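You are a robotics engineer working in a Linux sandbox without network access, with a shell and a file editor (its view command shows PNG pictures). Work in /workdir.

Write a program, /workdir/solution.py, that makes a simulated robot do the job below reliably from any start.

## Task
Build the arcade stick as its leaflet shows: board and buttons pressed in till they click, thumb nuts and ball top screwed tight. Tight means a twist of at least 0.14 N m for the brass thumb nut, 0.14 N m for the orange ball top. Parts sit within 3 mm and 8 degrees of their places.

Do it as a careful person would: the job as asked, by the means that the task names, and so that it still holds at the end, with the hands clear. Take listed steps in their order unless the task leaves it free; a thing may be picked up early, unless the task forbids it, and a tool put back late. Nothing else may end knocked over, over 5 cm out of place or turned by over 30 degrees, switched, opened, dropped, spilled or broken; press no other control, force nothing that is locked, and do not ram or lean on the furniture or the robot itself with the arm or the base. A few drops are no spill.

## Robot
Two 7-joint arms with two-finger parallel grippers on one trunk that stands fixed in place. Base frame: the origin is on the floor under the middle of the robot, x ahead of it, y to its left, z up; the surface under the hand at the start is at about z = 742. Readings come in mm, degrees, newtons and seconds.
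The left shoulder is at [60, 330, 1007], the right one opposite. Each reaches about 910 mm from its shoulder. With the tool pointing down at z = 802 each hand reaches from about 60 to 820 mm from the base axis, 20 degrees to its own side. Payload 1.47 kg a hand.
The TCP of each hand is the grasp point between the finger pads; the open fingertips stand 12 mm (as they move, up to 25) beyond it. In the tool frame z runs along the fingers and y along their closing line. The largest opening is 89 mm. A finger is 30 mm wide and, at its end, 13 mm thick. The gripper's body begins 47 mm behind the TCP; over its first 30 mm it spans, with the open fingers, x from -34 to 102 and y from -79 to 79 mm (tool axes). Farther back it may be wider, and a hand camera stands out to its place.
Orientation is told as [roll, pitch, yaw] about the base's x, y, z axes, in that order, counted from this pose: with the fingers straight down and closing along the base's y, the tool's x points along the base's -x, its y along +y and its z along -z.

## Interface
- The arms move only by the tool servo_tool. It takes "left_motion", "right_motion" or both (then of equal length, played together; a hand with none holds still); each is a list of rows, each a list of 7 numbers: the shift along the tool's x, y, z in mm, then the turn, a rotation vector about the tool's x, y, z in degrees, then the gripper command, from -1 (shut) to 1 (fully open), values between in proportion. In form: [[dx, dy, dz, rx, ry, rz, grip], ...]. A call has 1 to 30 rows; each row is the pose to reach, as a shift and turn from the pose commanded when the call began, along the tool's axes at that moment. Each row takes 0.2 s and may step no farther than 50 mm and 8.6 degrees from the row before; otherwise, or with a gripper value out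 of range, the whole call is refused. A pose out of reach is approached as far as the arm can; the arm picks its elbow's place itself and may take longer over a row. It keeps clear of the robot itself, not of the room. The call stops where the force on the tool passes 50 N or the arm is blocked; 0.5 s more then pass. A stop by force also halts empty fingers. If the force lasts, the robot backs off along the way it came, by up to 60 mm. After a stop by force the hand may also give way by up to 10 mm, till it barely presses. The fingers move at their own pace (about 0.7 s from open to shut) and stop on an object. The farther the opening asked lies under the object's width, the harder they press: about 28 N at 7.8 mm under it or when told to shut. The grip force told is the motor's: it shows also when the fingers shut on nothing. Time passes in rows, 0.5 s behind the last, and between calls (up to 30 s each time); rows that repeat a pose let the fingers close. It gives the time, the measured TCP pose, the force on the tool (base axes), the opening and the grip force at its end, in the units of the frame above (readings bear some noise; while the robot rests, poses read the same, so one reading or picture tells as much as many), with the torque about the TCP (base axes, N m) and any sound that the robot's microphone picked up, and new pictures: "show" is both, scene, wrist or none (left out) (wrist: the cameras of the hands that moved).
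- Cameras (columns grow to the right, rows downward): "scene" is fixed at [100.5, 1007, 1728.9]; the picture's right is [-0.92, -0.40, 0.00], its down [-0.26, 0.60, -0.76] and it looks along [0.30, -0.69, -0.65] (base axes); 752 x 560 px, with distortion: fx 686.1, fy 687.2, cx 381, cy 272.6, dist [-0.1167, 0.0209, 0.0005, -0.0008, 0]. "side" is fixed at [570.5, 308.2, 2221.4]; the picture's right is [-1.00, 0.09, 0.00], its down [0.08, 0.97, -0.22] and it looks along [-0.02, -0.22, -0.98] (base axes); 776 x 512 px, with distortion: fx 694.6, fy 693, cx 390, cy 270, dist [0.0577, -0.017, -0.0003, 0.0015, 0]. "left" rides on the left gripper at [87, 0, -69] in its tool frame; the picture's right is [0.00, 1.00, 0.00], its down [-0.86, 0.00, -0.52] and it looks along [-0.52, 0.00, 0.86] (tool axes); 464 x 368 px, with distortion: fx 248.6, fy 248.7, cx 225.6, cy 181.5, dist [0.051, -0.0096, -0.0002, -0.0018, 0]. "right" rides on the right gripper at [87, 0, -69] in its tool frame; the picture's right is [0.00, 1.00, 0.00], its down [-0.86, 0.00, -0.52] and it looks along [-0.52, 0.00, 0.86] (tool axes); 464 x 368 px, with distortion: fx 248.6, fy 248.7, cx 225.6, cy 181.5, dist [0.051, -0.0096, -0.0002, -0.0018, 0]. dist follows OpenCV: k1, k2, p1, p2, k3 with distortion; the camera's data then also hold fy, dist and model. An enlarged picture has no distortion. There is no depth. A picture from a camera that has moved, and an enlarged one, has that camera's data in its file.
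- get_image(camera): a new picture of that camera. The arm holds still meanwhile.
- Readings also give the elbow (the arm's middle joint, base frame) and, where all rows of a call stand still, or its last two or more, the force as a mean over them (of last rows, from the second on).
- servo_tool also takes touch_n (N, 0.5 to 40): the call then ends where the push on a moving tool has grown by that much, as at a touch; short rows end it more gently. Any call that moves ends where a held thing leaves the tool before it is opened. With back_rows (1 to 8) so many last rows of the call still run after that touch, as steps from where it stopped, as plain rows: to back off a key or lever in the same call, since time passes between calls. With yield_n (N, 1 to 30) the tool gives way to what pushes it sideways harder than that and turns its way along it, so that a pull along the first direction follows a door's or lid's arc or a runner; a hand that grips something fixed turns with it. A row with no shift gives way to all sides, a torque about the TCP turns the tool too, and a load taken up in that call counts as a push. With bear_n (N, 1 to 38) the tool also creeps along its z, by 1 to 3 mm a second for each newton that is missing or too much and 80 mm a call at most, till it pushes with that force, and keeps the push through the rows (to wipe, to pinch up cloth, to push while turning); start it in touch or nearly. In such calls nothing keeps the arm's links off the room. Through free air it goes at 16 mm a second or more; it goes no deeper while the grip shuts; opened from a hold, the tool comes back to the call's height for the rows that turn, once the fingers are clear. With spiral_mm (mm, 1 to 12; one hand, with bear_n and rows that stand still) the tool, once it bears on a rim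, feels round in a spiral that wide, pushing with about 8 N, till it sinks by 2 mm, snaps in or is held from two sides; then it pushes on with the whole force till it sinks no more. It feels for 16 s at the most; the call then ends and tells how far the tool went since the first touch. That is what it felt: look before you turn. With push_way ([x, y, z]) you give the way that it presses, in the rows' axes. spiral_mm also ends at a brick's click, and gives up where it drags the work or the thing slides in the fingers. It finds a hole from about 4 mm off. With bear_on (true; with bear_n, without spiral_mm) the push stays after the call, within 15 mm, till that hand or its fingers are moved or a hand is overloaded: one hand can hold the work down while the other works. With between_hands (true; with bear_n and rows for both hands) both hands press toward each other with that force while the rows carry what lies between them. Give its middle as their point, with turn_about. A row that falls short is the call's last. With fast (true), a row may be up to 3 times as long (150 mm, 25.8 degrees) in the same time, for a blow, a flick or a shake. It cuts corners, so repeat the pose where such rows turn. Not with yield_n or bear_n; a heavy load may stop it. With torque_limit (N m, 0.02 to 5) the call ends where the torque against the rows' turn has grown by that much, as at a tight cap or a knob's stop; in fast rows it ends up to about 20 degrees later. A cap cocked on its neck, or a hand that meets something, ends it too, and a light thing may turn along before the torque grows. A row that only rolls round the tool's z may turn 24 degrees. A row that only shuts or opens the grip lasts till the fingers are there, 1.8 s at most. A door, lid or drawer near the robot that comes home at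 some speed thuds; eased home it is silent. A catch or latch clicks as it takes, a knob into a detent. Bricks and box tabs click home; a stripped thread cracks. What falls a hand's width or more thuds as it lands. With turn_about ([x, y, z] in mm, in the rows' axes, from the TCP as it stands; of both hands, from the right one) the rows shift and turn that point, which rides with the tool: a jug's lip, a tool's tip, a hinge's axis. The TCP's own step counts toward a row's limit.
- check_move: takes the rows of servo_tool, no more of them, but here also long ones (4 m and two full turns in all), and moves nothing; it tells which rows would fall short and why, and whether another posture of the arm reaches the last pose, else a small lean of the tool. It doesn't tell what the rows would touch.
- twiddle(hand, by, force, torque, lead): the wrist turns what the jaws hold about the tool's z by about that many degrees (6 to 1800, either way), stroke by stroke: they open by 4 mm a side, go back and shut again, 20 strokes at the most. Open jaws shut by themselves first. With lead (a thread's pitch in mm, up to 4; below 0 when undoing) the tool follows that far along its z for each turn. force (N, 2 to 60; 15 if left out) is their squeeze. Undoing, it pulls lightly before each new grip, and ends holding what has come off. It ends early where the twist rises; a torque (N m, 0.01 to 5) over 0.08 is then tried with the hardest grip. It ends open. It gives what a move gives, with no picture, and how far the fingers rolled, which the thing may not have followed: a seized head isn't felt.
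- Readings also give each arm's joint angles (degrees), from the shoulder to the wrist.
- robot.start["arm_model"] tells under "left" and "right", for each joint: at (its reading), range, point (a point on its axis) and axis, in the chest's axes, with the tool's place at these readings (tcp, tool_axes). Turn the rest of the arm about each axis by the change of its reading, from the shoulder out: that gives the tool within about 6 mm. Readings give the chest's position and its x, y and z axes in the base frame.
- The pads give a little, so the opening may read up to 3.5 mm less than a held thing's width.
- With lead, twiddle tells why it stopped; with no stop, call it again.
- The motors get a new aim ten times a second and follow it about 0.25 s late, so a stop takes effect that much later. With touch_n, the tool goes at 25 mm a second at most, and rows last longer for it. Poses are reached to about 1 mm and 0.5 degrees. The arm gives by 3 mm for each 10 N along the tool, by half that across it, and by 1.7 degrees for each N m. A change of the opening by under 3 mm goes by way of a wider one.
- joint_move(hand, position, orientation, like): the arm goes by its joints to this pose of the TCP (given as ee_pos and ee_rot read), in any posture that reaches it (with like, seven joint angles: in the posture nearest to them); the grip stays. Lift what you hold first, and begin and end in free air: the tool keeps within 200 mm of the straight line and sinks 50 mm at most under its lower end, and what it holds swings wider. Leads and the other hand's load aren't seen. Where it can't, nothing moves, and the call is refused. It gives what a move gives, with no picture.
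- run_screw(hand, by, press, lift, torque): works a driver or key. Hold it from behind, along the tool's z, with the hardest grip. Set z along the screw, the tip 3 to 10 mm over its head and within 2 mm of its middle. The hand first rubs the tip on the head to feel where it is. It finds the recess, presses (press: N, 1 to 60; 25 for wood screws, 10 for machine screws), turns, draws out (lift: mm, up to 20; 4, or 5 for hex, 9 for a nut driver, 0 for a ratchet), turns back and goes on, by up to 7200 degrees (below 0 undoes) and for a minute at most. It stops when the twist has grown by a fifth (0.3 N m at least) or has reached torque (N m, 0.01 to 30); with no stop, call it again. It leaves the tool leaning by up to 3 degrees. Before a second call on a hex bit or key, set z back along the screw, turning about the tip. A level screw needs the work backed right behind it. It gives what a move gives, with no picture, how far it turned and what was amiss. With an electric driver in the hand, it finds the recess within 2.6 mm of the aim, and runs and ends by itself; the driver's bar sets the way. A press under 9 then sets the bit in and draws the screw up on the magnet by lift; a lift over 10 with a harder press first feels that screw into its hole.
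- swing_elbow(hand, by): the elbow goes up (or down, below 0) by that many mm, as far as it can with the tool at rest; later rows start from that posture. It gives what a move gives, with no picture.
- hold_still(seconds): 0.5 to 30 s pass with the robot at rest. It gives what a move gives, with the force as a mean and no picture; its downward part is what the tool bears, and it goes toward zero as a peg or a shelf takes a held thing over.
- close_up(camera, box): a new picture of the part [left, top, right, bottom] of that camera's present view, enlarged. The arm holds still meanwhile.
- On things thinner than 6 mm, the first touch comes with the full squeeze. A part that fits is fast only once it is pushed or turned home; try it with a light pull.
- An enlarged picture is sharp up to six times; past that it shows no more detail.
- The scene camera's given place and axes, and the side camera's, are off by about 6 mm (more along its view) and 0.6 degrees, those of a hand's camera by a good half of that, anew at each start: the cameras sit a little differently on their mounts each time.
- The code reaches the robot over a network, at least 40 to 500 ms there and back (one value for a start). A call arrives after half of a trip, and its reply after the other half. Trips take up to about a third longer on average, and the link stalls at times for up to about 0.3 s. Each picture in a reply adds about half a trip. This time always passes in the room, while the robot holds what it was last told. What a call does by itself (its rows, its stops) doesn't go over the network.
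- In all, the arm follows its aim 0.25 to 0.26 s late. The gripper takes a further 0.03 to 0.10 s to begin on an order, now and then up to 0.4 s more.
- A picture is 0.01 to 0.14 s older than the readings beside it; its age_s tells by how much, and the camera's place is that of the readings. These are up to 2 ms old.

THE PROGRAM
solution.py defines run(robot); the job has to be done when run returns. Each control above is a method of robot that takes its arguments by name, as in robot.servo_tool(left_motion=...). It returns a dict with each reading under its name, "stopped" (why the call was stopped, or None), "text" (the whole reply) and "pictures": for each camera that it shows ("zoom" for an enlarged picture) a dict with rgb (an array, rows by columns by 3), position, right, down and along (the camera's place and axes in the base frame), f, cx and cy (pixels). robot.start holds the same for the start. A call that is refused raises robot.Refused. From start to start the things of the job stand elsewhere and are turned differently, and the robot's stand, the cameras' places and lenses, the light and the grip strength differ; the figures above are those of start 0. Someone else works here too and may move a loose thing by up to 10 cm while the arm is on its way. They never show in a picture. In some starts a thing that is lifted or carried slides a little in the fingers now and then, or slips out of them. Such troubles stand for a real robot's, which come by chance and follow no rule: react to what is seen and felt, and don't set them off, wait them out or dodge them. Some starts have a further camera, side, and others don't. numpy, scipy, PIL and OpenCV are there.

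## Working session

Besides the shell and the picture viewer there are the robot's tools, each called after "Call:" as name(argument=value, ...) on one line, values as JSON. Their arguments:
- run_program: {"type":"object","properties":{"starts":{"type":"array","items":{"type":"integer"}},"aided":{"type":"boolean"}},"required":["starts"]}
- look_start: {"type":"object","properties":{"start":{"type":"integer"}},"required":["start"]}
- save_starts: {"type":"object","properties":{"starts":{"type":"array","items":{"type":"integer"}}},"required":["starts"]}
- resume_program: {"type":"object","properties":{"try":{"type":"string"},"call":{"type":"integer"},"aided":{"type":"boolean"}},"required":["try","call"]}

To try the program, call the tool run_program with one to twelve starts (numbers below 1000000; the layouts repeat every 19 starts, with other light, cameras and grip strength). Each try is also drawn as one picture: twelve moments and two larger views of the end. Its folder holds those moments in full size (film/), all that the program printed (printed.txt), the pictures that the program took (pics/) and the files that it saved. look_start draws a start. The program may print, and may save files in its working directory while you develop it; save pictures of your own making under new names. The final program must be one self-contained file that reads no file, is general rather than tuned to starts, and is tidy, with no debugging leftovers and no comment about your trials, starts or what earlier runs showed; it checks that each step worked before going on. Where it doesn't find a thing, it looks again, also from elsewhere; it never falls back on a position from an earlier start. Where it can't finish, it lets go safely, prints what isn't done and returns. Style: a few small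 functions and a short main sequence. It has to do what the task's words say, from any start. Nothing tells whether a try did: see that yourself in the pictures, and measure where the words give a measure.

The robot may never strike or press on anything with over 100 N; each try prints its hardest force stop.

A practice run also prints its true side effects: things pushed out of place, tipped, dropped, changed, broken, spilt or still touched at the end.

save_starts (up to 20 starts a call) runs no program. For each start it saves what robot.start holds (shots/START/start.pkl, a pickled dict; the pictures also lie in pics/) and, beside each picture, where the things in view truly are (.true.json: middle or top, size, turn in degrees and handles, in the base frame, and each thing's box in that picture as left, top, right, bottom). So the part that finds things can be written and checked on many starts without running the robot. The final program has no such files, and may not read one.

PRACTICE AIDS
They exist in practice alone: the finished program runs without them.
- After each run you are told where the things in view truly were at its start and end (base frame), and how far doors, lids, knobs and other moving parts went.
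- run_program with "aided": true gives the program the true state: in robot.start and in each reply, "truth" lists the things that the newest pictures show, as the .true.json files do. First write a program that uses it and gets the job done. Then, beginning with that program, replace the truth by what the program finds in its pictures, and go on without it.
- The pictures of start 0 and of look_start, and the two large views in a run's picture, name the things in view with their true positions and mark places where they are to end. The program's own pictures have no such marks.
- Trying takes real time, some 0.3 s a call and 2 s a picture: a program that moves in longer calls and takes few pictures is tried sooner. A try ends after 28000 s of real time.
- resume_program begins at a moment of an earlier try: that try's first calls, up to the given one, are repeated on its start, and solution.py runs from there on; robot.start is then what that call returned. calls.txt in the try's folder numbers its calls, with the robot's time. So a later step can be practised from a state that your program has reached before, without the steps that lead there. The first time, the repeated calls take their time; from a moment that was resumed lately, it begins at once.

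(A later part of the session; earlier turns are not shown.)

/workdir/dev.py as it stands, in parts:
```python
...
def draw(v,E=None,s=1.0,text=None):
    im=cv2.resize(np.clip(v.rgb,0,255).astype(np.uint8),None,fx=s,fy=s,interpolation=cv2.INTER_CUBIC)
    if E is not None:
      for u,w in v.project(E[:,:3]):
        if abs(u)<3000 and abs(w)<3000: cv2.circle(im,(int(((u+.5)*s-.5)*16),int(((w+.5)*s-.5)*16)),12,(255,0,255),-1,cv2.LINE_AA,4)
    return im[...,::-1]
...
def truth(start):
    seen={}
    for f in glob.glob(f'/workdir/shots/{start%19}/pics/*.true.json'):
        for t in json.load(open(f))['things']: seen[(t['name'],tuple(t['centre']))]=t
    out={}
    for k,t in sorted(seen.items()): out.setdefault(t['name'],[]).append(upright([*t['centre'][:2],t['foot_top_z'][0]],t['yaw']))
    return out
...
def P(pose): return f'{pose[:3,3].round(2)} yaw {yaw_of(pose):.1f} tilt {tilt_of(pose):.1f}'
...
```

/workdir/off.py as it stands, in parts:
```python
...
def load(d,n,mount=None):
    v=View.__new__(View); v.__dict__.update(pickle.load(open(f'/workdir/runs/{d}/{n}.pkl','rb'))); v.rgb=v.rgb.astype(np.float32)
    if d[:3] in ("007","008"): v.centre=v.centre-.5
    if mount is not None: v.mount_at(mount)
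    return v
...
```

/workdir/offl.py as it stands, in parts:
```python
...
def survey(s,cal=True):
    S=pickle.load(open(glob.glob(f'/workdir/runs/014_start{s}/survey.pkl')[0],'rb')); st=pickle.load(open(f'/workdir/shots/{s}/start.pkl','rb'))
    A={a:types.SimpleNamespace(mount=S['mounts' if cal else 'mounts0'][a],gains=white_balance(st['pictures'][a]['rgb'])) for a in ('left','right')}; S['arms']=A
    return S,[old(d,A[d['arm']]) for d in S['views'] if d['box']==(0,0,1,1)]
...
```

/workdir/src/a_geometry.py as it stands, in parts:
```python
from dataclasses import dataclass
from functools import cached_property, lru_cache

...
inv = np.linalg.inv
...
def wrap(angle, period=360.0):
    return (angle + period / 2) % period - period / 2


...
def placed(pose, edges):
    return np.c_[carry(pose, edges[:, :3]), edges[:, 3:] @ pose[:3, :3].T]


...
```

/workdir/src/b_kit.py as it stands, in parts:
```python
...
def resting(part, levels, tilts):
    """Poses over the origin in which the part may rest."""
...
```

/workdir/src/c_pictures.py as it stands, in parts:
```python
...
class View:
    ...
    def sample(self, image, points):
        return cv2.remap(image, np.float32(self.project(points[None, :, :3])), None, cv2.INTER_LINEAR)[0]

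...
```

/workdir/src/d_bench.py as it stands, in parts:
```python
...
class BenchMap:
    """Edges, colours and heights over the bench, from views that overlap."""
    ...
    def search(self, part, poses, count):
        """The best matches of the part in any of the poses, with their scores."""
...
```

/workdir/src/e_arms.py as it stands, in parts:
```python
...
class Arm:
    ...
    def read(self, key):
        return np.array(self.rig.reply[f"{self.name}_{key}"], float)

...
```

```bash
cd /workdir && cat core.py | head -250; cat exp016.py; ls; ls runs | tail -20
```

```text
import cv2
import numpy as np
from scipy.spatial.transform import Rotation

UP = np.array([0.0, 0.0, 1.0])
inv = np.linalg.inv
norm = np.linalg.norm


# ---------------------------------------------------------------- geometry

def unit(v):
    return np.asarray(v, float) / norm(v)


def wrap(angle, period=360.0):
    return (angle + period / 2) % period - period / 2


def frame(origin=(0, 0, 0), turn=(0, 0, 0)):
    """A pose as a 4 x 4 matrix, from its origin and a rotation vector in degrees."""
    pose = np.eye(4)
    pose[:3, :3], pose[:3, 3] = Rotation.from_rotvec(np.array(turn, float), degrees=True).as_matrix(), origin
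    return pose


def upright(origin, yaw=0.0):
    return frame(origin, yaw * UP)


def turn_of(pose):
    return Rotation.from_matrix(pose[:3, :3]).as_rotvec(degrees=True)


def yaw_of(pose):
    return np.degrees(np.arctan2(pose[1, 0], pose[0, 0]))


def tilt_of(pose):
    return np.degrees(np.arccos(np.clip(pose[2, 2], -1, 1)))


def carry(pose, points):
    return np.asarray(points, float) @ pose[:3, :3].T + pose[:3, 3]


def nudged(pose, shift=(0, 0, 0), turn=(0, 0, 0)):
    """The pose shifted and turned about its own origin, both along the base's axes."""
    return frame(pose[:3, 3] + shift, turn) @ frame(turn=turn_of(pose))


def raised(pose, height):
    return nudged(pose, height * UP)


def tool_pose(tcp, yaw=0.0, pitch=0.0, roll=0.0):
    turn = Rotation.from_euler("xyz", [roll, pitch, yaw], degrees=True).as_rotvec(degrees=True)
    return frame(tcp, turn) @ frame(turn=(0, 180, 0))


def fingertip(opening):
    """How far the fingertips stand beyond the TCP."""
    return np.sqrt(55 ** 2 - (opening / 2 - 8.9) ** 2) - 30.0


# Edges are rows of a point and the edge's direction there.

def circle(centre, radius, count=24):
    a = (np.arange(count) + 0.5) * 2 * np.pi / count
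    return np.c_[np.asarray(centre) + radius * np.c_[np.cos(a), np.sin(a), 0 * a], -np.sin(a), np.cos(a), 0 * a]


def line(start, end, step):
    way = np.subtract(end, start)
    count = max(1, int(norm(way) / step))
    return np.c_[start + np.outer((np.arange(count) + 0.5) / count, way), np.tile(unit(way), (count, 1))]


def polyline(corners, z, step):
    return np.vstack([line((*a, z), (*b, z), step) for a, b in zip(corners, corners[1:])])


def rectangle(x, y, width, depth, z, step):
    signs = [(-1, -1), (1, -1), (1, 1), (-1, 1), (-1, -1)]
    return polyline([(x + a * width / 2, y + b * depth / 2) for a, b in signs], z, step)


def placed(pose, edges):
    return np.c_[carry(pose, edges[:, :3]), edges[:, 3:] @ pose[:3, :3].T]


class Shape:
    """Cylinders (x, y, radius, bottom, top), boxes (x, y, width, depth, bottom, top), spheres and drawn edges."""

    def __init__(self, cylinders=(), boxes=(), spheres=(), marks=(), step=2.0):
        self.cylinders, self.boxes, self.spheres, self.step = cylinders, boxes, spheres, step
        self.fixed = list(marks)
        for x, y, radius, *levels in cylinders:
            self.fixed += [circle((x, y, z), radius, max(10, int(6.3 * radius / step))) for z in levels]
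        for *plan, bottom, top in boxes:
            self.fixed += [rectangle(*plan, z, step) for z in (bottom, top)]

    def contains(self, points, margin=0.0):
        x, y, z = np.moveaxis(points, -1, 0)
        inside = np.zeros(x.shape, bool)
        for cx, cy, radius, bottom, top in self.cylinders:
            inside |= (np.hypot(x - cx, y - cy) < radius + margin) & (z > bottom - margin) & (z < top + margin)
        for cx, cy, width, depth, bottom, top in self.boxes:
            inside |= ((abs(x - cx) < width / 2 + margin) & (abs(y - cy) < depth / 2 + margin)
                       & (z > bottom - margin) & (z < top + margin))
        for height, radius in self.spheres:
            inside |= np.hypot(np.hypot(x, y), z - height) < radius + margin
        return inside

    def hides(self, points, eye, depths=np.geomspace(0.4, 90, 36)):
        way = (eye - points) / norm(eye - points, axis=1, keepdims=True)
        return self.contains(points[:, None] + way[:, None] * depths[:, None], -0.1).any(1)

    def outline(self, eye):
        """The edges that are seen from the eye."""
        edges = list(self.fixed)
        for x, y, radius, bottom, top in self.cylinders:
            bearing = np.arctan2(eye[1] - y, eye[0] - x)
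            spread = np.arccos(radius / max(radius, np.hypot(eye[0] - x, eye[1] - y)))
            for a in (bearing - spread, bearing + spread):
                at = (x + radius * np.cos(a), y + radius * np.sin(a))
                edges.append(line((*at, bottom), (*at, top), self.step))
        for height, radius in self.spheres:
            way = eye - height * UP
            share = radius / norm(way)
            facing = frame(height * UP, Rotation.align_vectors([way], [UP])[0].as_rotvec(degrees=True))
            edges.append(placed(facing, circle((0, 0, radius * share), radius * np.sqrt(1 - share ** 2), 60)))
        edges = np.vstack(edges)
        return edges[~self.hides(edges[:, :3], eye)]


def fingers(opening):
    tip = fingertip(opening)
    return Shape(boxes=[box for s in (-1, 1) for box in [(0, s * (opening / 2 + 3), 32, 8, tip - 40, tip + 1),
                                                         (0, s * (opening / 2 + 7), 28, 16, tip - 40, tip - 8),
                                                         (0, s * (opening / 2 + 12), 32, 36, -80, tip - 34)]], step=99)


# ---------------------------------------------------------------- the kit, in mm above each part's underside

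HOLES = {"red": [(-10, 5), (-10, -33)], "yellow": [(26, 19), (26, -19)], "green": [(62, 19), (62, -19)],
         "blue": [(98, 13), (98, -25)], "white": [(-30, 58), (6, 58)]}
STUDS = [(-118, -68), (118, 68), (118, -68), (-118, 68)]
SHAFT = (-80, -4)
STRIPE = [[(-130, -44.6), (-41.5, -44.6), (-20.7, -60.6), (130, -60.6)],
          [(-130, -53.0), (-46.7, -53.0), (-25.9, -69.0), (130, -69.0)]]
SIGNS = [(a, b) for a in (-1, 1) for b in (-1, 1)]

PANEL = Shape(marks=[circle((*p, 3), 12 if colour == "white" else 15) for colour in HOLES for p in HOLES[colour]]
              + [circle((*p, 3), 3, 8) for p in STUDS] + [circle((*SHAFT, 3), 12), circle((*SHAFT, 3), 29, 60)]
              + [polyline(side, 3, 3) for side in STRIPE] + [rectangle(0, 0, 260, 160, 3, 8)])
CASE = Shape(cylinders=[(40 + 26 * a, 8 + 14 * b, 3.9, 8, 14) for a, b in SIGNS],
             boxes=[(128.5 * s, 0, 3, 160, 0, 50) for s in (-1, 1)] + [(0, 78.5 * s, 260, 3, 0, 50) for s in (-1, 1)]
             + [(*p, 18, 18, 8, 50) for p in STUDS] + [(-80 + 30 * s, -4, 3.2, 63, 8, 18) for s in (-1, 1)]
             + [(-80, -4 + 30 * s, 63, 3.2, 8, 18) for s in (-1, 1)], step=4)
LEVER = Shape(cylinders=[(0, 0, 4.4, 42, 72), (0, 0, 3, 72, 81)], boxes=[(0, 0, 55.2, 55.2, 0, 21), (0, 0, 55.8, 55.8, 41, 42)],
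              marks=[circle((21 * a, 21 * b, 42), 2.5, 12) for a, b in SIGNS], step=3)
BOARD = Shape(boxes=[(0, 0, 62, 37.6, 0, 1.6), (0, -15.2, 52, 6, 1.6, 8.6), (0, 14, 12.5, 9.4, 1.6, 9.1)],
              marks=[circle((26 * s, 14, 1.6), 2, 12) for s in (-1, 1)])
NUT = Shape(cylinders=[(0, 0, 6.5, 0, 3), (0, 0, 10.75, 3, 12)], marks=[circle((0, 0, 12), 2.8, 16), circle((0, 0, 0), 3.6, 16)], step=1.2)
BUTTON = Shape(cylinders=[(0, 0, 14.65, 0.3, 25), (0, 0, 16.6, 25, 27.5), (0, 0, 12.4, 27.5, 31.7)])
SLEEVE = Shape(cylinders=[(0, 0, 6.25, 0, 29.4)], marks=[circle((0, 0, z), 4.75) for z in (0, 29.4)], step=1.5)
WASHER = Shape(cylinders=[(0, 0, 18.9, 0, 2)], marks=[circle((0, 0, z), 7) for z in (0, 2)])
BALL = Shape(spheres=[(16.0, 17.4)])


# ---------------------------------------------------------------- pictures

class View:
    """An undistorted picture, with the poses of the tool and the camera."""

    def __init__(self, picture, tool, mount, opening):
        self.rgb = picture["rgb"].astype(np.float32)
        self.f, self.centre = picture["f"], np.array([picture["cx"], picture["cy"]]) - 0.5
        self.tool, self.camera, self.opening = tool, tool @ mount, opening

    @property
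    def eye(self):
        return self.camera[:3, 3]

    def project(self, points):
        local = (np.asarray(points) - self.eye) @ self.camera[:3, :3]
        return self.centre + self.f * local[..., :2] / local[..., 2:]

    def point_at(self, pixel, z):
        flat = (np.asarray(pixel) - self.centre) / self.f
        ray = np.concatenate([flat, np.ones_like(flat[..., :1])], -1) @ self.camera[:3, :3].T
        return self.eye + ray * (z - self.eye[2]) / ray[..., 2:]

    def shows(self, points, border=4):
        pixels, to_tool = self.project(points), inv(self.tool)
        inside = np.all((pixels > border) & (pixels < np.array(self.rgb.shape[1::-1]) - border - 1), axis=1)
        local, eye = carry(to_tool, points), carry(to_tool, self.eye)
        start = eye + (local - eye) * np.minimum(1, 150 / norm(local - eye, axis=1, keepdims=True))
        return inside & ~fingers(self.opening).hides(start, eye, np.arange(1.0, 90, 3))

    def outline(self, shape, pose):
        """The shape's edges that this picture shows, in the shape's own frame."""
        edges = shape.outline(carry(inv(pose), self.eye))
        return edges[self.shows(carry(pose, edges[:, :3]))]

    def find_edges(self, edges, reach):
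        """For each edge point: the nearest sharp change of colour across it, the normal, and whether there is one."""
        at = self.project(edges[:, :3])
        along = self.project(edges[:, :3] + 0.1 * edges[:, 3:]) - at
        along /= norm(along, axis=1, keepdims=True) + 1e-9
        normal, steps = along[:, ::-1] * [1, -1], np.arange(-reach - 1, reach + 1.01, 0.5)
        grid = at[:, None] + steps[:, None] * normal[:, None]
        profile = sum(cv2.remap(self.rgb, np.float32(grid + side * along[:, None]), None, cv2.INTER_LINEAR,
                                borderMode=cv2.BORDER_REPLICATE) for side in (-1, 0, 1)) / 3
        slope, steps = norm(profile[:, 2:] - profile[:, :-2], axis=2), steps[1:-1]
        best = (np.sqrt(slope) * np.exp(-0.4 * (steps / reach) ** 2))[:, 1:-1].argmax(1) + 1
        before, peak, after = (slope[np.arange(len(best)), best + k] for k in (-1, 0, 1))
        offset = steps[best] + 0.25 * np.clip((before - after) / np.minimum(before - 2 * peak + after, -1e-6), -2, 2)
        return at + offset[:, None] * normal, normal, (peak > 6) & (peak >= before) & (peak >= after)


def fit_step(model, x, reach, stiffness):
    """Moves x so that the edges of model(x), a list of (view, edges), come onto the pictures' edges."""
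    found = [view.find_edges(edges, reach) for view, edges in model(x)]
    good = np.concatenate([f[2] for f in found])

    def misses(x):
        return np.concatenate([((view.project(edges[:, :3]) - pixels) * normal).sum(1)
                               for (view, edges), (pixels, normal, _) in zip(model(x), found)])

    miss = misses(x)
    slope = np.array([misses(x + 0.01 * e) - miss for e in np.eye(len(x))]).T / 0.01
    step, spring = 0 * x, np.diag(stiffness + 0 * x)
    for width in np.geomspace(reach, max(0.5, reach / 5), 6):
        weighted = slope.T * good / (1 + ((miss + slope @ step) / width) ** 2)
        step = -np.linalg.solve(weighted @ slope + spring, weighted @ miss + spring @ x)
    return x + step, np.mean(good & (abs(miss + slope @ step) < 1.5))


FLAT = np.array([0.01, 0.01, 1e5, 1e5, 1e5, 0.01])
FREE = np.full(6, 0.01)


def fit_pose(views, shape, guess, stiffness=FLAT, reaches=(12, 8, 5, 3, 2)):
    """The pose near the guess at which the shape matches the views, and the share of its edges that match."""
    x, quality = np.zeros(6), 0.0
    for reach in reaches:
        seen = [(view, view.outline(shape, nudged(guess, x[:3], x[3:]))) for view in views]
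        seen = [(view, edges) for view, edges in seen if len(edges) > 10]
exec(open('/workdir/exp014.py').read())
def reach(arm,poses):
    back=inv(arm.pose); rows=[[*(back@p)[:3,3],*turn_of(back@p),1] for p in poses]
    return arm.rig.robot.check_move(**{arm.name+'_motion':np.array(rows).tolist()})['text']
def tyaw(p): return np.degrees(np.arctan2(-p[0,1],p[1,1]))
def wyaw(arm,p):
    b=np.degrees(np.arctan2(p[1,3]-330*arm.side,p[0,3]-60)); return b+arm.side*((arm.side*(tyaw(p)-b))%360)
def path(arm,a,b,n=4):
    ya,yb=wyaw(arm,a),wyaw(arm,b); ta,tb=[turn_of(upright((0,0,0),-y)@p@frame(turn=(0,180,0))) for y,p in ((ya,a),(yb,b))]
    return [upright(a[:3,3]+k*(b-a)[:3,3],ya+k*(yb-ya))@frame(turn=ta+k*(tb-ta))@frame(turn=(0,180,0)) for k in np.arange(1,n+1)/n]
def pinch(a,b,pitch,depth,edge=False):
    a,b=np.array(a,float),np.array(b,float); d=unit(b-a); s=np.tan(np.radians(pitch)); half=depth*(s+1/s)/2
    inset=np.sqrt(15**2-half**2); pa=a+d*inset; pb=b-d*(0 if edge else inset); w=norm(pb-pa); mid=(pa+pb)/2
    out=[]
    for flip in (0,180):
        t=tool_pose((0,0,0),0,pitch); corner=carry(t,(-15,0,fingertip(w)))
        t[:3,3]=np.array([depth*(1/s-s)/2,0,3-depth])-corner
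        out.append((upright((*mid,0),np.degrees(np.arctan2(d[1],d[0]))-90+flip)@t,w))
    return out
def one_hand(rig,panel,case,cands):
    R=rig.right; best=None
    for g,w in cands:
        a,b=panel@g,raised(case,50)@g
        ps=path(R,R.pose,raised(a,90))+[a,raised(a,110)]+path(R,raised(a,110),raised(b,60),6)+[b]
        r=reach(R,ps); ws=[-(wyaw(R,p)-np.degrees(np.arctan2(p[1,3]+330,p[0,3]-60))) for p in (a,b)]; log('cand',wyaw(R,a),wyaw(R,b),w,ws,r)
        cost=max(abs(x-150) for x in ws)
        if r.startswith('every') and (best is None or cost<best[0]): best=(cost,g,w)
    if best is None: return
    _,g,w=best; a=panel@g
    R.set_opening(w+8); R.move(*path(R,R.pose,raised(a,90))); R.move(raised(a,25)); R.settle(raised(a,10)); state(R,'over')
    a=raised(a,fingertip(w+8)-fingertip(w)+0) ; R.move(a,step=2,touch_n=4); state(R,'in'); log(a[:3,3]); keep('in',R.look(),PANEL,panel)
    R.work_fingers(0); state(R,'shut'); held=inv(R.pose)@panel
    def see(tag):
        v=R.look(); c,q=fit_pose([v],PANEL,R.pose@held,FREE,(20,12,8,5,3,2)); keep('p',v,PANEL,c); log(tag,P(c),round(q,2),'moved',P(inv(R.pose@held)@c),'in case',P(inv(case)@c)); return inv(R.pose)@c
    R.move(raised(R.pose,15),step=5,rest=3); state(R,'lifted'); held=see('lifted')
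    if (R.pose@held)[2,3]<768: return
    R.move(raised(R.pose,95),step=15)
    b=raised(case,110)@inv(held)
    R.move(*path(R,R.pose,b,6),step=25); state(R,'carried'); R.move(b,rest=2); held=see('over')
    R.move(raised(case,76)@inv(held),step=10,rest=2); held=see('near')
    R.settle(raised(case,69)@inv(held)); 
    R.move(raised(case,49)@inv(held),step=2,touch_n=4); state(R,'down'); held=see('down')
    R.work_fingers(w+8); R.move(raised(R.pose,20),step=5); R.move(raised(R.pose,100))
    R.move(*path(R,R.pose,R.facing(carry(case,(0,0,53)),300,-20,10))); R.move(R.pose,rest=2)
    v=R.look(); p,q=fit_pose([v],PANEL,raised(case,50),FREE,(20,12,8,5,3,2)); keep('placed',v,PANEL,p); log('placed',P(inv(case)@p),q)
    if p[2,3]<797: return upright([*p[:2,3],792],yaw_of(p))
def buttons2(rig,p,T,bear):
    R=rig.right
    for b,hole in list(zip(T['red arcade button'],HOLES['red']))+list(zip(T['yellow arcade button'],HOLES['yellow']))[:1]:
        if norm(b[:2,3]-(60,-330))>680: continue
        b=locate(R,'button',BUTTON,b,0,30,16,170)
        held=pick(R,'button',BUTTON,b,0,19,33,26,18); held=inv(R.pose)@upright((R.pose@held)[:3,3]); 
        p,goal=over(R,p,(*hole,3),held,-90)
        keep('above',R.look(carry(p,(*hole,15)),35),BUTTON,R.pose@held)
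        R.move(raised(goal,-13),step=3,touch_n=5); state(R,'touch'); log('button at',P(inv(p)@R.pose@held))
        R.work_fingers(40); R.move(raised(R.pose,30),rest=2)
        v=R.look(carry(p,(*hole,5)),35); b,q=fit_pose([v],BUTTON,p@upright((*hole,-15)),ZF,(30,20,12,8,5,3,2)); keep('rel',v,BUTTON,b); log('rests at',P(inv(p)@b),q)
        R.work_fingers(0); z=carry(b,(0,0,32+24.4))[2]
        R.move(tool_pose([*carry(p,(*hole,0))[:2],z+2],-90),rest=1)
        if bear:
            for f in (10,20,30):
                R.play([[0,0,0,0,0,0,-1]]*6,bear_n=f); state(R,f'bear {f} tip {R.tcp[2]-24.4-p[2,3]:.1f}')
        else:
          for k in range(12):
            R.play([[0,0,2.5,0,0,0,-1]]*2); state(R,f'press {k} tip {R.tcp[2]-24.4-p[2,3]:.1f}')
            if R.read('force')[2]>32: break
        R.set_opening(45); R.move(raised(R.pose,40),rest=2)
        v=R.look(carry(p,(*hole,5)),35); b,q=fit_pose([v],BUTTON,p@upright((*hole,-22)),ZF,(30,20,12,8,5,3,2)); keep('rel',v,BUTTON,b); log('rests at',P(inv(p)@b),q)
def nut2(rig,p,T):
    R=rig.right
    n=min(T['brass thumb nut'],key=lambda n:norm(n[:2,3]-(60,-330)))
    n=locate(R,'nut',NUT,n,0,18,6,160)
    held=pick(R,'nut',NUT,n,0,3.5,21.5,18,6)
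    p,goal=over(R,p,(*STUDS[1],16),held,-120)
    R.play([[0,0,0,0,0,0,-1]]*8,bear_n=3,yield_n=1); state(R,'bear'); log('nut at',P(inv(p)@R.pose@held))
    for k in range(5):
        r=rig.call('twiddle',hand='right',by=1800,force=15,lead=0.8,torque=0.25); state(R,'twiddle')
        if 'twist' in r['text']: break
    v=R.look(carry(p,(*STUDS[1],9)),20); b,q=fit_pose([v],NUT,p@upright((*STUDS[1],3)),ZF,(30,20,12,8,5,3,2)); keep('nut',v,NUT,b); log('nut at',P(inv(p)@b),q)
    R.work_fingers(0)
    for k in range(14):
        R.play([[0,0,0,0,0,3,-1]]*4); state(R,f'turn {k}')
    R.work_fingers(34); R.move(raised(R.pose,60),rest=2); v=R.look(); p,q=fit_pose([v],PANEL,p); log('panel',P(p),q)
def run(robot):
    rig=Rig(robot); L,R=rig.left,rig.right; s=layout(robot); T=truth(s)
    L.move(tool_pose([330,560,1020]))
    panel,q=calibrate(R,T['top panel'][0]); log(P(panel),q); state(R,'calibrated')
    R.move(raised(R.pose,40),tool_pose([400,-200,1050],-90),tool_pose([400,-200,1000]))
    case=locate(R,'case',CASE,T['arcade stick case'][0],-10,120,20,330,pitch=15)
    r0,r1,y0,y1=(-10,5),(-10,-33),(26,19),(26,-19)
    V={17:[(r1,y1,45,7)],2:[(r1,y1,30,6)],7:[(r0,y1,45,9)],0:[(r1,(-10,-80),35,6.5,True)],16:[(r0,r1,45,7)],3:[(y0,y1,45,9)],8:[(r1,y0,40,8)],18:[(r0,(-10,80),45,8,True)]}
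    cands=sum([pinch(*v) for v in V.get(s,[(r1,y1,45,8),(y0,y1,45,8),(r0,y1,45,8),(r1,y0,45,8)])],[])
    p=one_hand(rig,panel,case,cands)
    if p is not None:
        if s in (8,2): nut2(rig,p,T)
        else: buttons2(rig,p,T,s in (7,16,12,18))
    state(R,'end')
M007.pkl
core.py
dev.py
exp.py
exp014.py
exp016.py
geo.py
layouts.py
lib0.py
mont.py
off.py
offl.py
pics
runs
shapes.py
shots
solution.py
src
start0
t1.py
t2.py
t3.py
t4.py
t5.py
v
014_start13
014_start15
014_start17
014_start2
014_start4
014_start5
014_start9
015_start11
016_start0
016_start12
016_start13
016_start14
016_start16
016_start17
016_start18
016_start2
016_start3
016_start5
016_start7
016_start8
```

View /workdir/start0/pics/000_side.png

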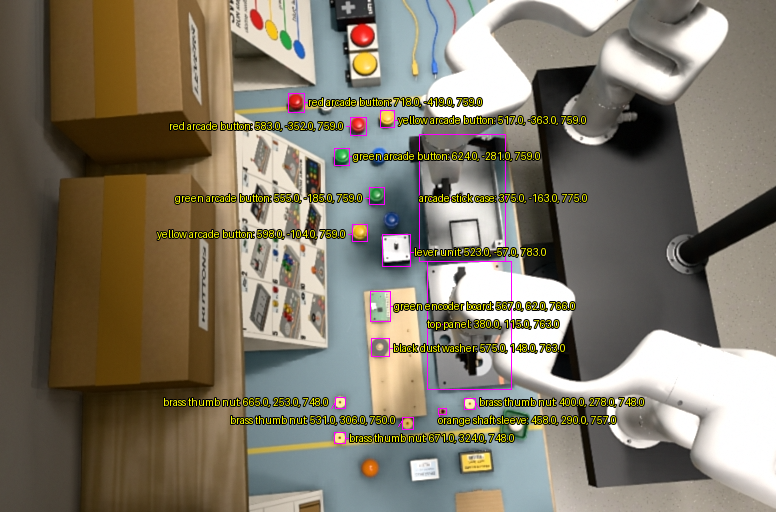

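View /workdir/start0/pics/000_scene.png

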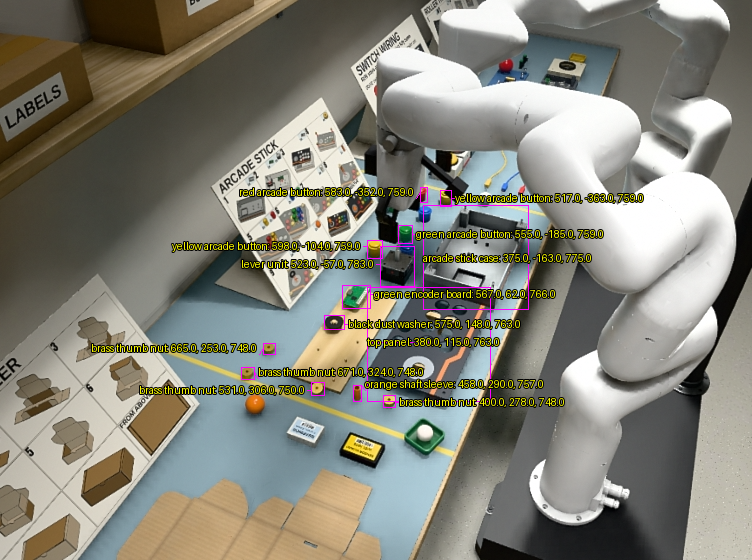

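```bash
cd /workdir && df -h . | tail -1 && du -sh runs && python3 -c "
import pickle
s=pickle.load(open('shots/0/start.pkl','rb'))
for k,v in s.items():
    if k=='pictures':
        for c,p in v.items(): print(c,{a:(b if a!='rgb' else b.shape) for a,b in p.items()})
    else: print(repr(k),str(v)[:400])
"; grep -h -o "heard[^|]*" runs/01[46]*/log.txt | sort | uniq -c; ls runs/016_start3; head -5 runs/016_start3/calls.txt; grep -n "twiddle" runs/014_start*/log.txt | head -5 | cut -c1-600
```

```text
/dev/vda        252G  2.4G   79G   3% /
903M	runs
'stopped' None
'text' t: 0.0
left_ee_pos: [434.7, 158.7, 1065.8]
left_ee_rot: [0.0, 0.0, 0.0]
left_force: [0.2, 0.4, 0.0]
left_ft_torque: [0.01, 0.02, -0.02]
left_opening: 88.8
left_grip_force: 0.1
left_joint angles: [39.9, -13.4, -13.5, 114.4, -3.2, 78.7, -152.6]
left_elbow: [52.5, 350.5, 1302.8]
right_ee_pos: [443.2, -134.2, 1028.1]
right_ee_rot: [0.0, 0.0, 0.0]
right_force: [-0.5, -0.6, 0.2]
right_ft_torque: [-0.04,
't' 0.0
'left_ee_pos' [434.7, 158.7, 1065.8]
'left_ee_rot' [0.0, 0.0, 0.0]
'left_force' [0.2, 0.4, 0.0]
'left_ft_torque' [0.01, 0.02, -0.02]
'left_opening' 88.8
'left_grip_force' 0.1
'left_joint angles' [39.9, -13.4, -13.5, 114.4, -3.2, 78.7, -152.6]
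'left_elbow' [52.5, 350.5, 1302.8]
'right_ee_pos' [443.2, -134.2, 1028.1]
'right_ee_rot' [0.0, 0.0, 0.0]
'right_force' [-0.5, -0.6, 0.2]
'right_ft_torque' [-0.04, 0.02, -0.03]
'right_opening' 88.8
'right_grip_force' 0.1
'right_joint angles' [54.6, -10.4, -25.4, 116.9, -4.7, 72.6, -149.0]
'right_elbow' [74.5, -347.1, 1303.5]
'chest position' [0.0, -0.0, 1007.1]
'chest axes' [[1.0, 0.0, 0.0], [0.0, 1.0, 0.0], [0.0, 0.0, 1.0]]
scene {'position': array([ 100.5, 1007. , 1728.9]), 'right': array([-0.9172, -0.3984,  0.    ]), 'down': array([-0.2601,  0.5988, -0.7575]), 'along': array([ 0.3018, -0.6948, -0.6528]), 'f': 686.1, 'cx': 381.0, 'cy': 272.6, 'fy': 687.2, 'dist': array([-0.1167,  0.0209,  0.0005, -0.0008,  0.    ]), 'model': 'radial', 'age_s': 0.035, 'rgb': (560, 752, 3)}
right {'position': array([ 356.7, -134.7, 1097. ]), 'right': array([ 0.0011,  1.    , -0.0012]), 'down': array([ 8.564e-01, -3.000e-04,  5.163e-01]), 'along': array([ 0.5163, -0.0016, -0.8564]), 'f': 248.6, 'cx': 225.6, 'cy': 181.5, 'fy': 248.7, 'dist': array([ 0.051 , -0.0096, -0.0002, -0.0018,  0.    ]), 'model': 'radial', 'age_s': 0.014, 'rgb': (368, 464, 3)}
left {'position': array([ 348. ,  158.4, 1136. ]), 'right': array([ 0.0012,  1.    , -0.0013]), 'down': array([ 8.564e-01, -3.000e-04,  5.164e-01]), 'along': array([ 0.5164, -0.0017, -0.8564]), 'f': 248.6, 'cx': 225.6, 'cy': 181.5, 'fy': 248.7, 'dist': array([ 0.051 , -0.0096, -0.0002, -0.0018,  0.    ]), 'model': 'radial', 'age_s': 0.014, 'rgb': (368, 464, 3)}
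side {'position': array([ 570.5,  308.2, 2221.4]), 'right': array([-0.9963,  0.0863,  0.    ]), 'down': array([ 0.0842,  0.9721, -0.2189]), 'along': array([-0.0189, -0.2181, -0.9758]), 'f': 694.6, 'cx': 390.0, 'cy': 270.0, 'fy': 693.0, 'dist': array([ 0.0577, -0.017 , -0.0003,  0.0015,  0.    ]), 'model': 'radial', 'age_s': 0.046, 'rgb': (512, 776, 3)}
'arm_model' {'left': {'at': [39.91, -13.44, -13.49, 114.42, -3.17, 78.68, -152.6], 'range': [[-175.0, 175.0], [-116.0, 118.0], [-175.0, 175.0], [-3.0, 181.0], [-175.0, 175.0], [-95.0, 178.0], [-175.0, 175.0]], 'point': [[60.0, 330.0, 0.0], [60.0, 330.0, 0.0], [7.8, 373.7, 285.0], [53.7, 351.2, 296.8], [367.3, 193.5, 305.5], [367.3, 193.5, 305.5], [434.8, 158.5, 208.5]], 'axis': [[0.0, 0.0, -1.0], [0.6416, 0.7
      9 heard: snap
      3 heard: snap 
001_case.jpg
001_case.pkl
002_in.jpg
002_in.pkl
003_p.jpg
003_p.pkl
004_p.jpg
004_p.pkl
005_p.jpg
005_p.pkl
006_p.jpg
006_p.pkl
007_placed.jpg
007_placed.pkl
008_button.jpg
008_button.pkl
009_button_held.jpg
009_button_held.pkl
010_above.jpg
010_above.pkl
011_rel.jpg
011_rel.pkl
012_rel.jpg
012_rel.pkl
013_button.jpg
013_button.pkl
014_button_held.jpg
014_button_held.pkl
015_above.jpg
015_above.pkl
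016_rel.jpg
016_rel.pkl
017_rel.jpg
017_rel.pkl
018_button.jpg
018_button.pkl
019_button_held.jpg
019_button_held.pkl
020_above.jpg
020_above.pkl
021_rel.jpg
021_rel.pkl
022_rel.jpg
022_rel.pkl
calls.txt
film
film.png
log.txt
pics
printed.txt
solution.py
1 3.1 s servo_tool
2 6.1 s servo_tool
3 6.1 s close_up
4 8.3 s servo_tool
5 8.4 s close_up
runs/014_start0/log.txt:69:twiddle [494] t 326.3 [370.1 -81.4 856.9] [ 0.  -0.3  0.2] F [0.2 0.2 0. ] T [0.02 0.01 0.02] open 50.7 0.0 fingers rolled: 720.0 | strokes: 5
runs/014_start0/log.txt:71:twiddle [611] t 385.0 [369.9 -82.5 857.7] [-0.1 -0.6 61.2] F [ 0.4  0.4 -0.4] T [-0.02 -0.02 -0.02] open 51.3 0.0 fingers rolled: 679.0 | strokes: 6 | stopped: the twist at the wrist rose to the torque asked for
runs/014_start2/log.txt:49:twiddle [417] t 215.3 [ 455.  -297.   824.2] [  1.    0.  149.2] F [ 0.   0.  -0.7] T [ 0.02 -0.03 -0.01] open 32.6 0.1 fingers rolled: 720.0 | strokes: 5
```

```bash
cd /workdir && sed -i 's/^from dataclasses import dataclass$/from collections import Counter\nfrom dataclasses import dataclass/; s/^from functools import cached_property, lru_cache$/from functools import cached_property, lru_cache\nfrom itertools import combinations, product/' src/a_geometry.py && head -12 src/a_geometry.py && cat > t6.py <<'E'
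exec(open('/workdir/offl.py').read())
import sys
for s in [17,2,0,5,12,10,11,13,4,9,15,1]:
    S,V=survey(s,False); T=truth(s); t=time.time(); M=BenchMap(V)
    F=M.search(PANEL,resting(PANEL,[STAND],[0]),2); d=inv(T['top panel'][0])@F[0][0]
    print(s,len(V),[round(float(q),3) for p,q in F],P(d),f'{time.time()-t:.1f}s',flush=True)
E
python3 t6.py
```

```text
from collections import Counter
from dataclasses import dataclass
from functools import cached_property, lru_cache
from itertools import combinations, product

import cv2
import numpy as np
from scipy import ndimage
from scipy.spatial.transform import Rotation

UP = np.array([0.0, 0.0, 1.0])
inv = np.linalg.inv
17 8 [0.156, 0.106] [ 0.24 -1.99  0.  ] yaw 0.7 tilt 0.0 8.9s
2 8 [0.286, 0.091] [-1.25  7.9   0.  ] yaw 0.3 tilt 0.0 10.5s
0 8 [0.552, 0.112] [1. 2. 0.] yaw 0.7 tilt 0.0 10.6s
5 8 [0.52, 0.099] [-2.  2.  0.] yaw 0.7 tilt 0.0 11.5s
12 8 [0.075, 0.057] [106.51 416.12   0.  ] yaw 146.0 tilt 0.0 11.1s
10 8 [0.062, 0.056] [114.91 291.19   0.  ] yaw 169.0 tilt 0.0 10.3s
11 8 [0.046, 0.041] [-34.08 469.82   0.  ] yaw -27.0 tilt 0.0 10.3s
13 8 [0.074, 0.052] [180.65 424.18   0.  ] yaw -4.0 tilt 0.0 10.5s
4 8 [0.547, 0.131] [4. 1. 0.] yaw 0.7 tilt 0.0 10.5s
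9 8 [0.485, 0.123] [-2.27 -3.85  0.  ] yaw -1.0 tilt 0.0 9.7s
15 8 [0.111, 0.07] [190.66 446.88   0.  ] yaw 1.7 tilt 0.0 10.3s
1 8 [0.068, 0.045] [288.38 393.36   0.  ] yaw -13.7 tilt 0.0 10.8s
```

```bash
cd /workdir && cat > t7.py <<'E'
exec(open('/workdir/offl.py').read())
ims=[]
for s in [17,0,12,10,11,13,15,1]:
    S,V=survey(s,True); T=truth(s); p=T['top panel'][0]
    vals=[]
    for v in V:
        pts=placed(p,PANEL.spots['stripe']); ok=v.sample(v.clear,pts)>0.9
        if ok.sum()>8:
            hsv=cv2.cvtColor(cv2.GaussianBlur(v.rgb,None,0.7),cv2.COLOR_RGB2HSV); h=v.sample(hsv,pts)[ok]; h[:,0]=wrap(h[:,0])
            vals.append((int(ok.sum()),np.median(h,0).round(2).tolist())); best=v
    print(s,P(p),[(n,[round(x,2) for x in h]) for n,h in vals])
    ims.append(draw(best,placed(p,PANEL.spots['stripe'])))
cv2.imwrite('v/a.png',np.vstack([np.hstack(ims[:4]),np.hstack(ims[4:])]))
E
python3 t7.py
```

```text
17 [354.  68. 762.] yaw -97.0 tilt 0.0 [(10, [22.02, 0.39, 242.5])]
0 [380. 115. 762.] yaw -90.0 tilt 0.0 [(13, [20.2, 0.36, 250.26]), (15, [21.93, 0.54, 258.71]), (25, [18.53, 0.44, 250.05])]
12 [324. 187. 762.] yaw -83.0 tilt 0.0 []
10 [309. 119. 762.] yaw -92.0 tilt 0.0 []
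11 [299.   7. 762.] yaw -95.0 tilt 0.0 []
13 [309. 225. 762.] yaw -97.0 tilt 0.0 []
15 [312. 145. 762.] yaw -98.0 tilt 0.0 []
1 [305. 109. 762.] yaw -85.0 tilt 0.0 []
```

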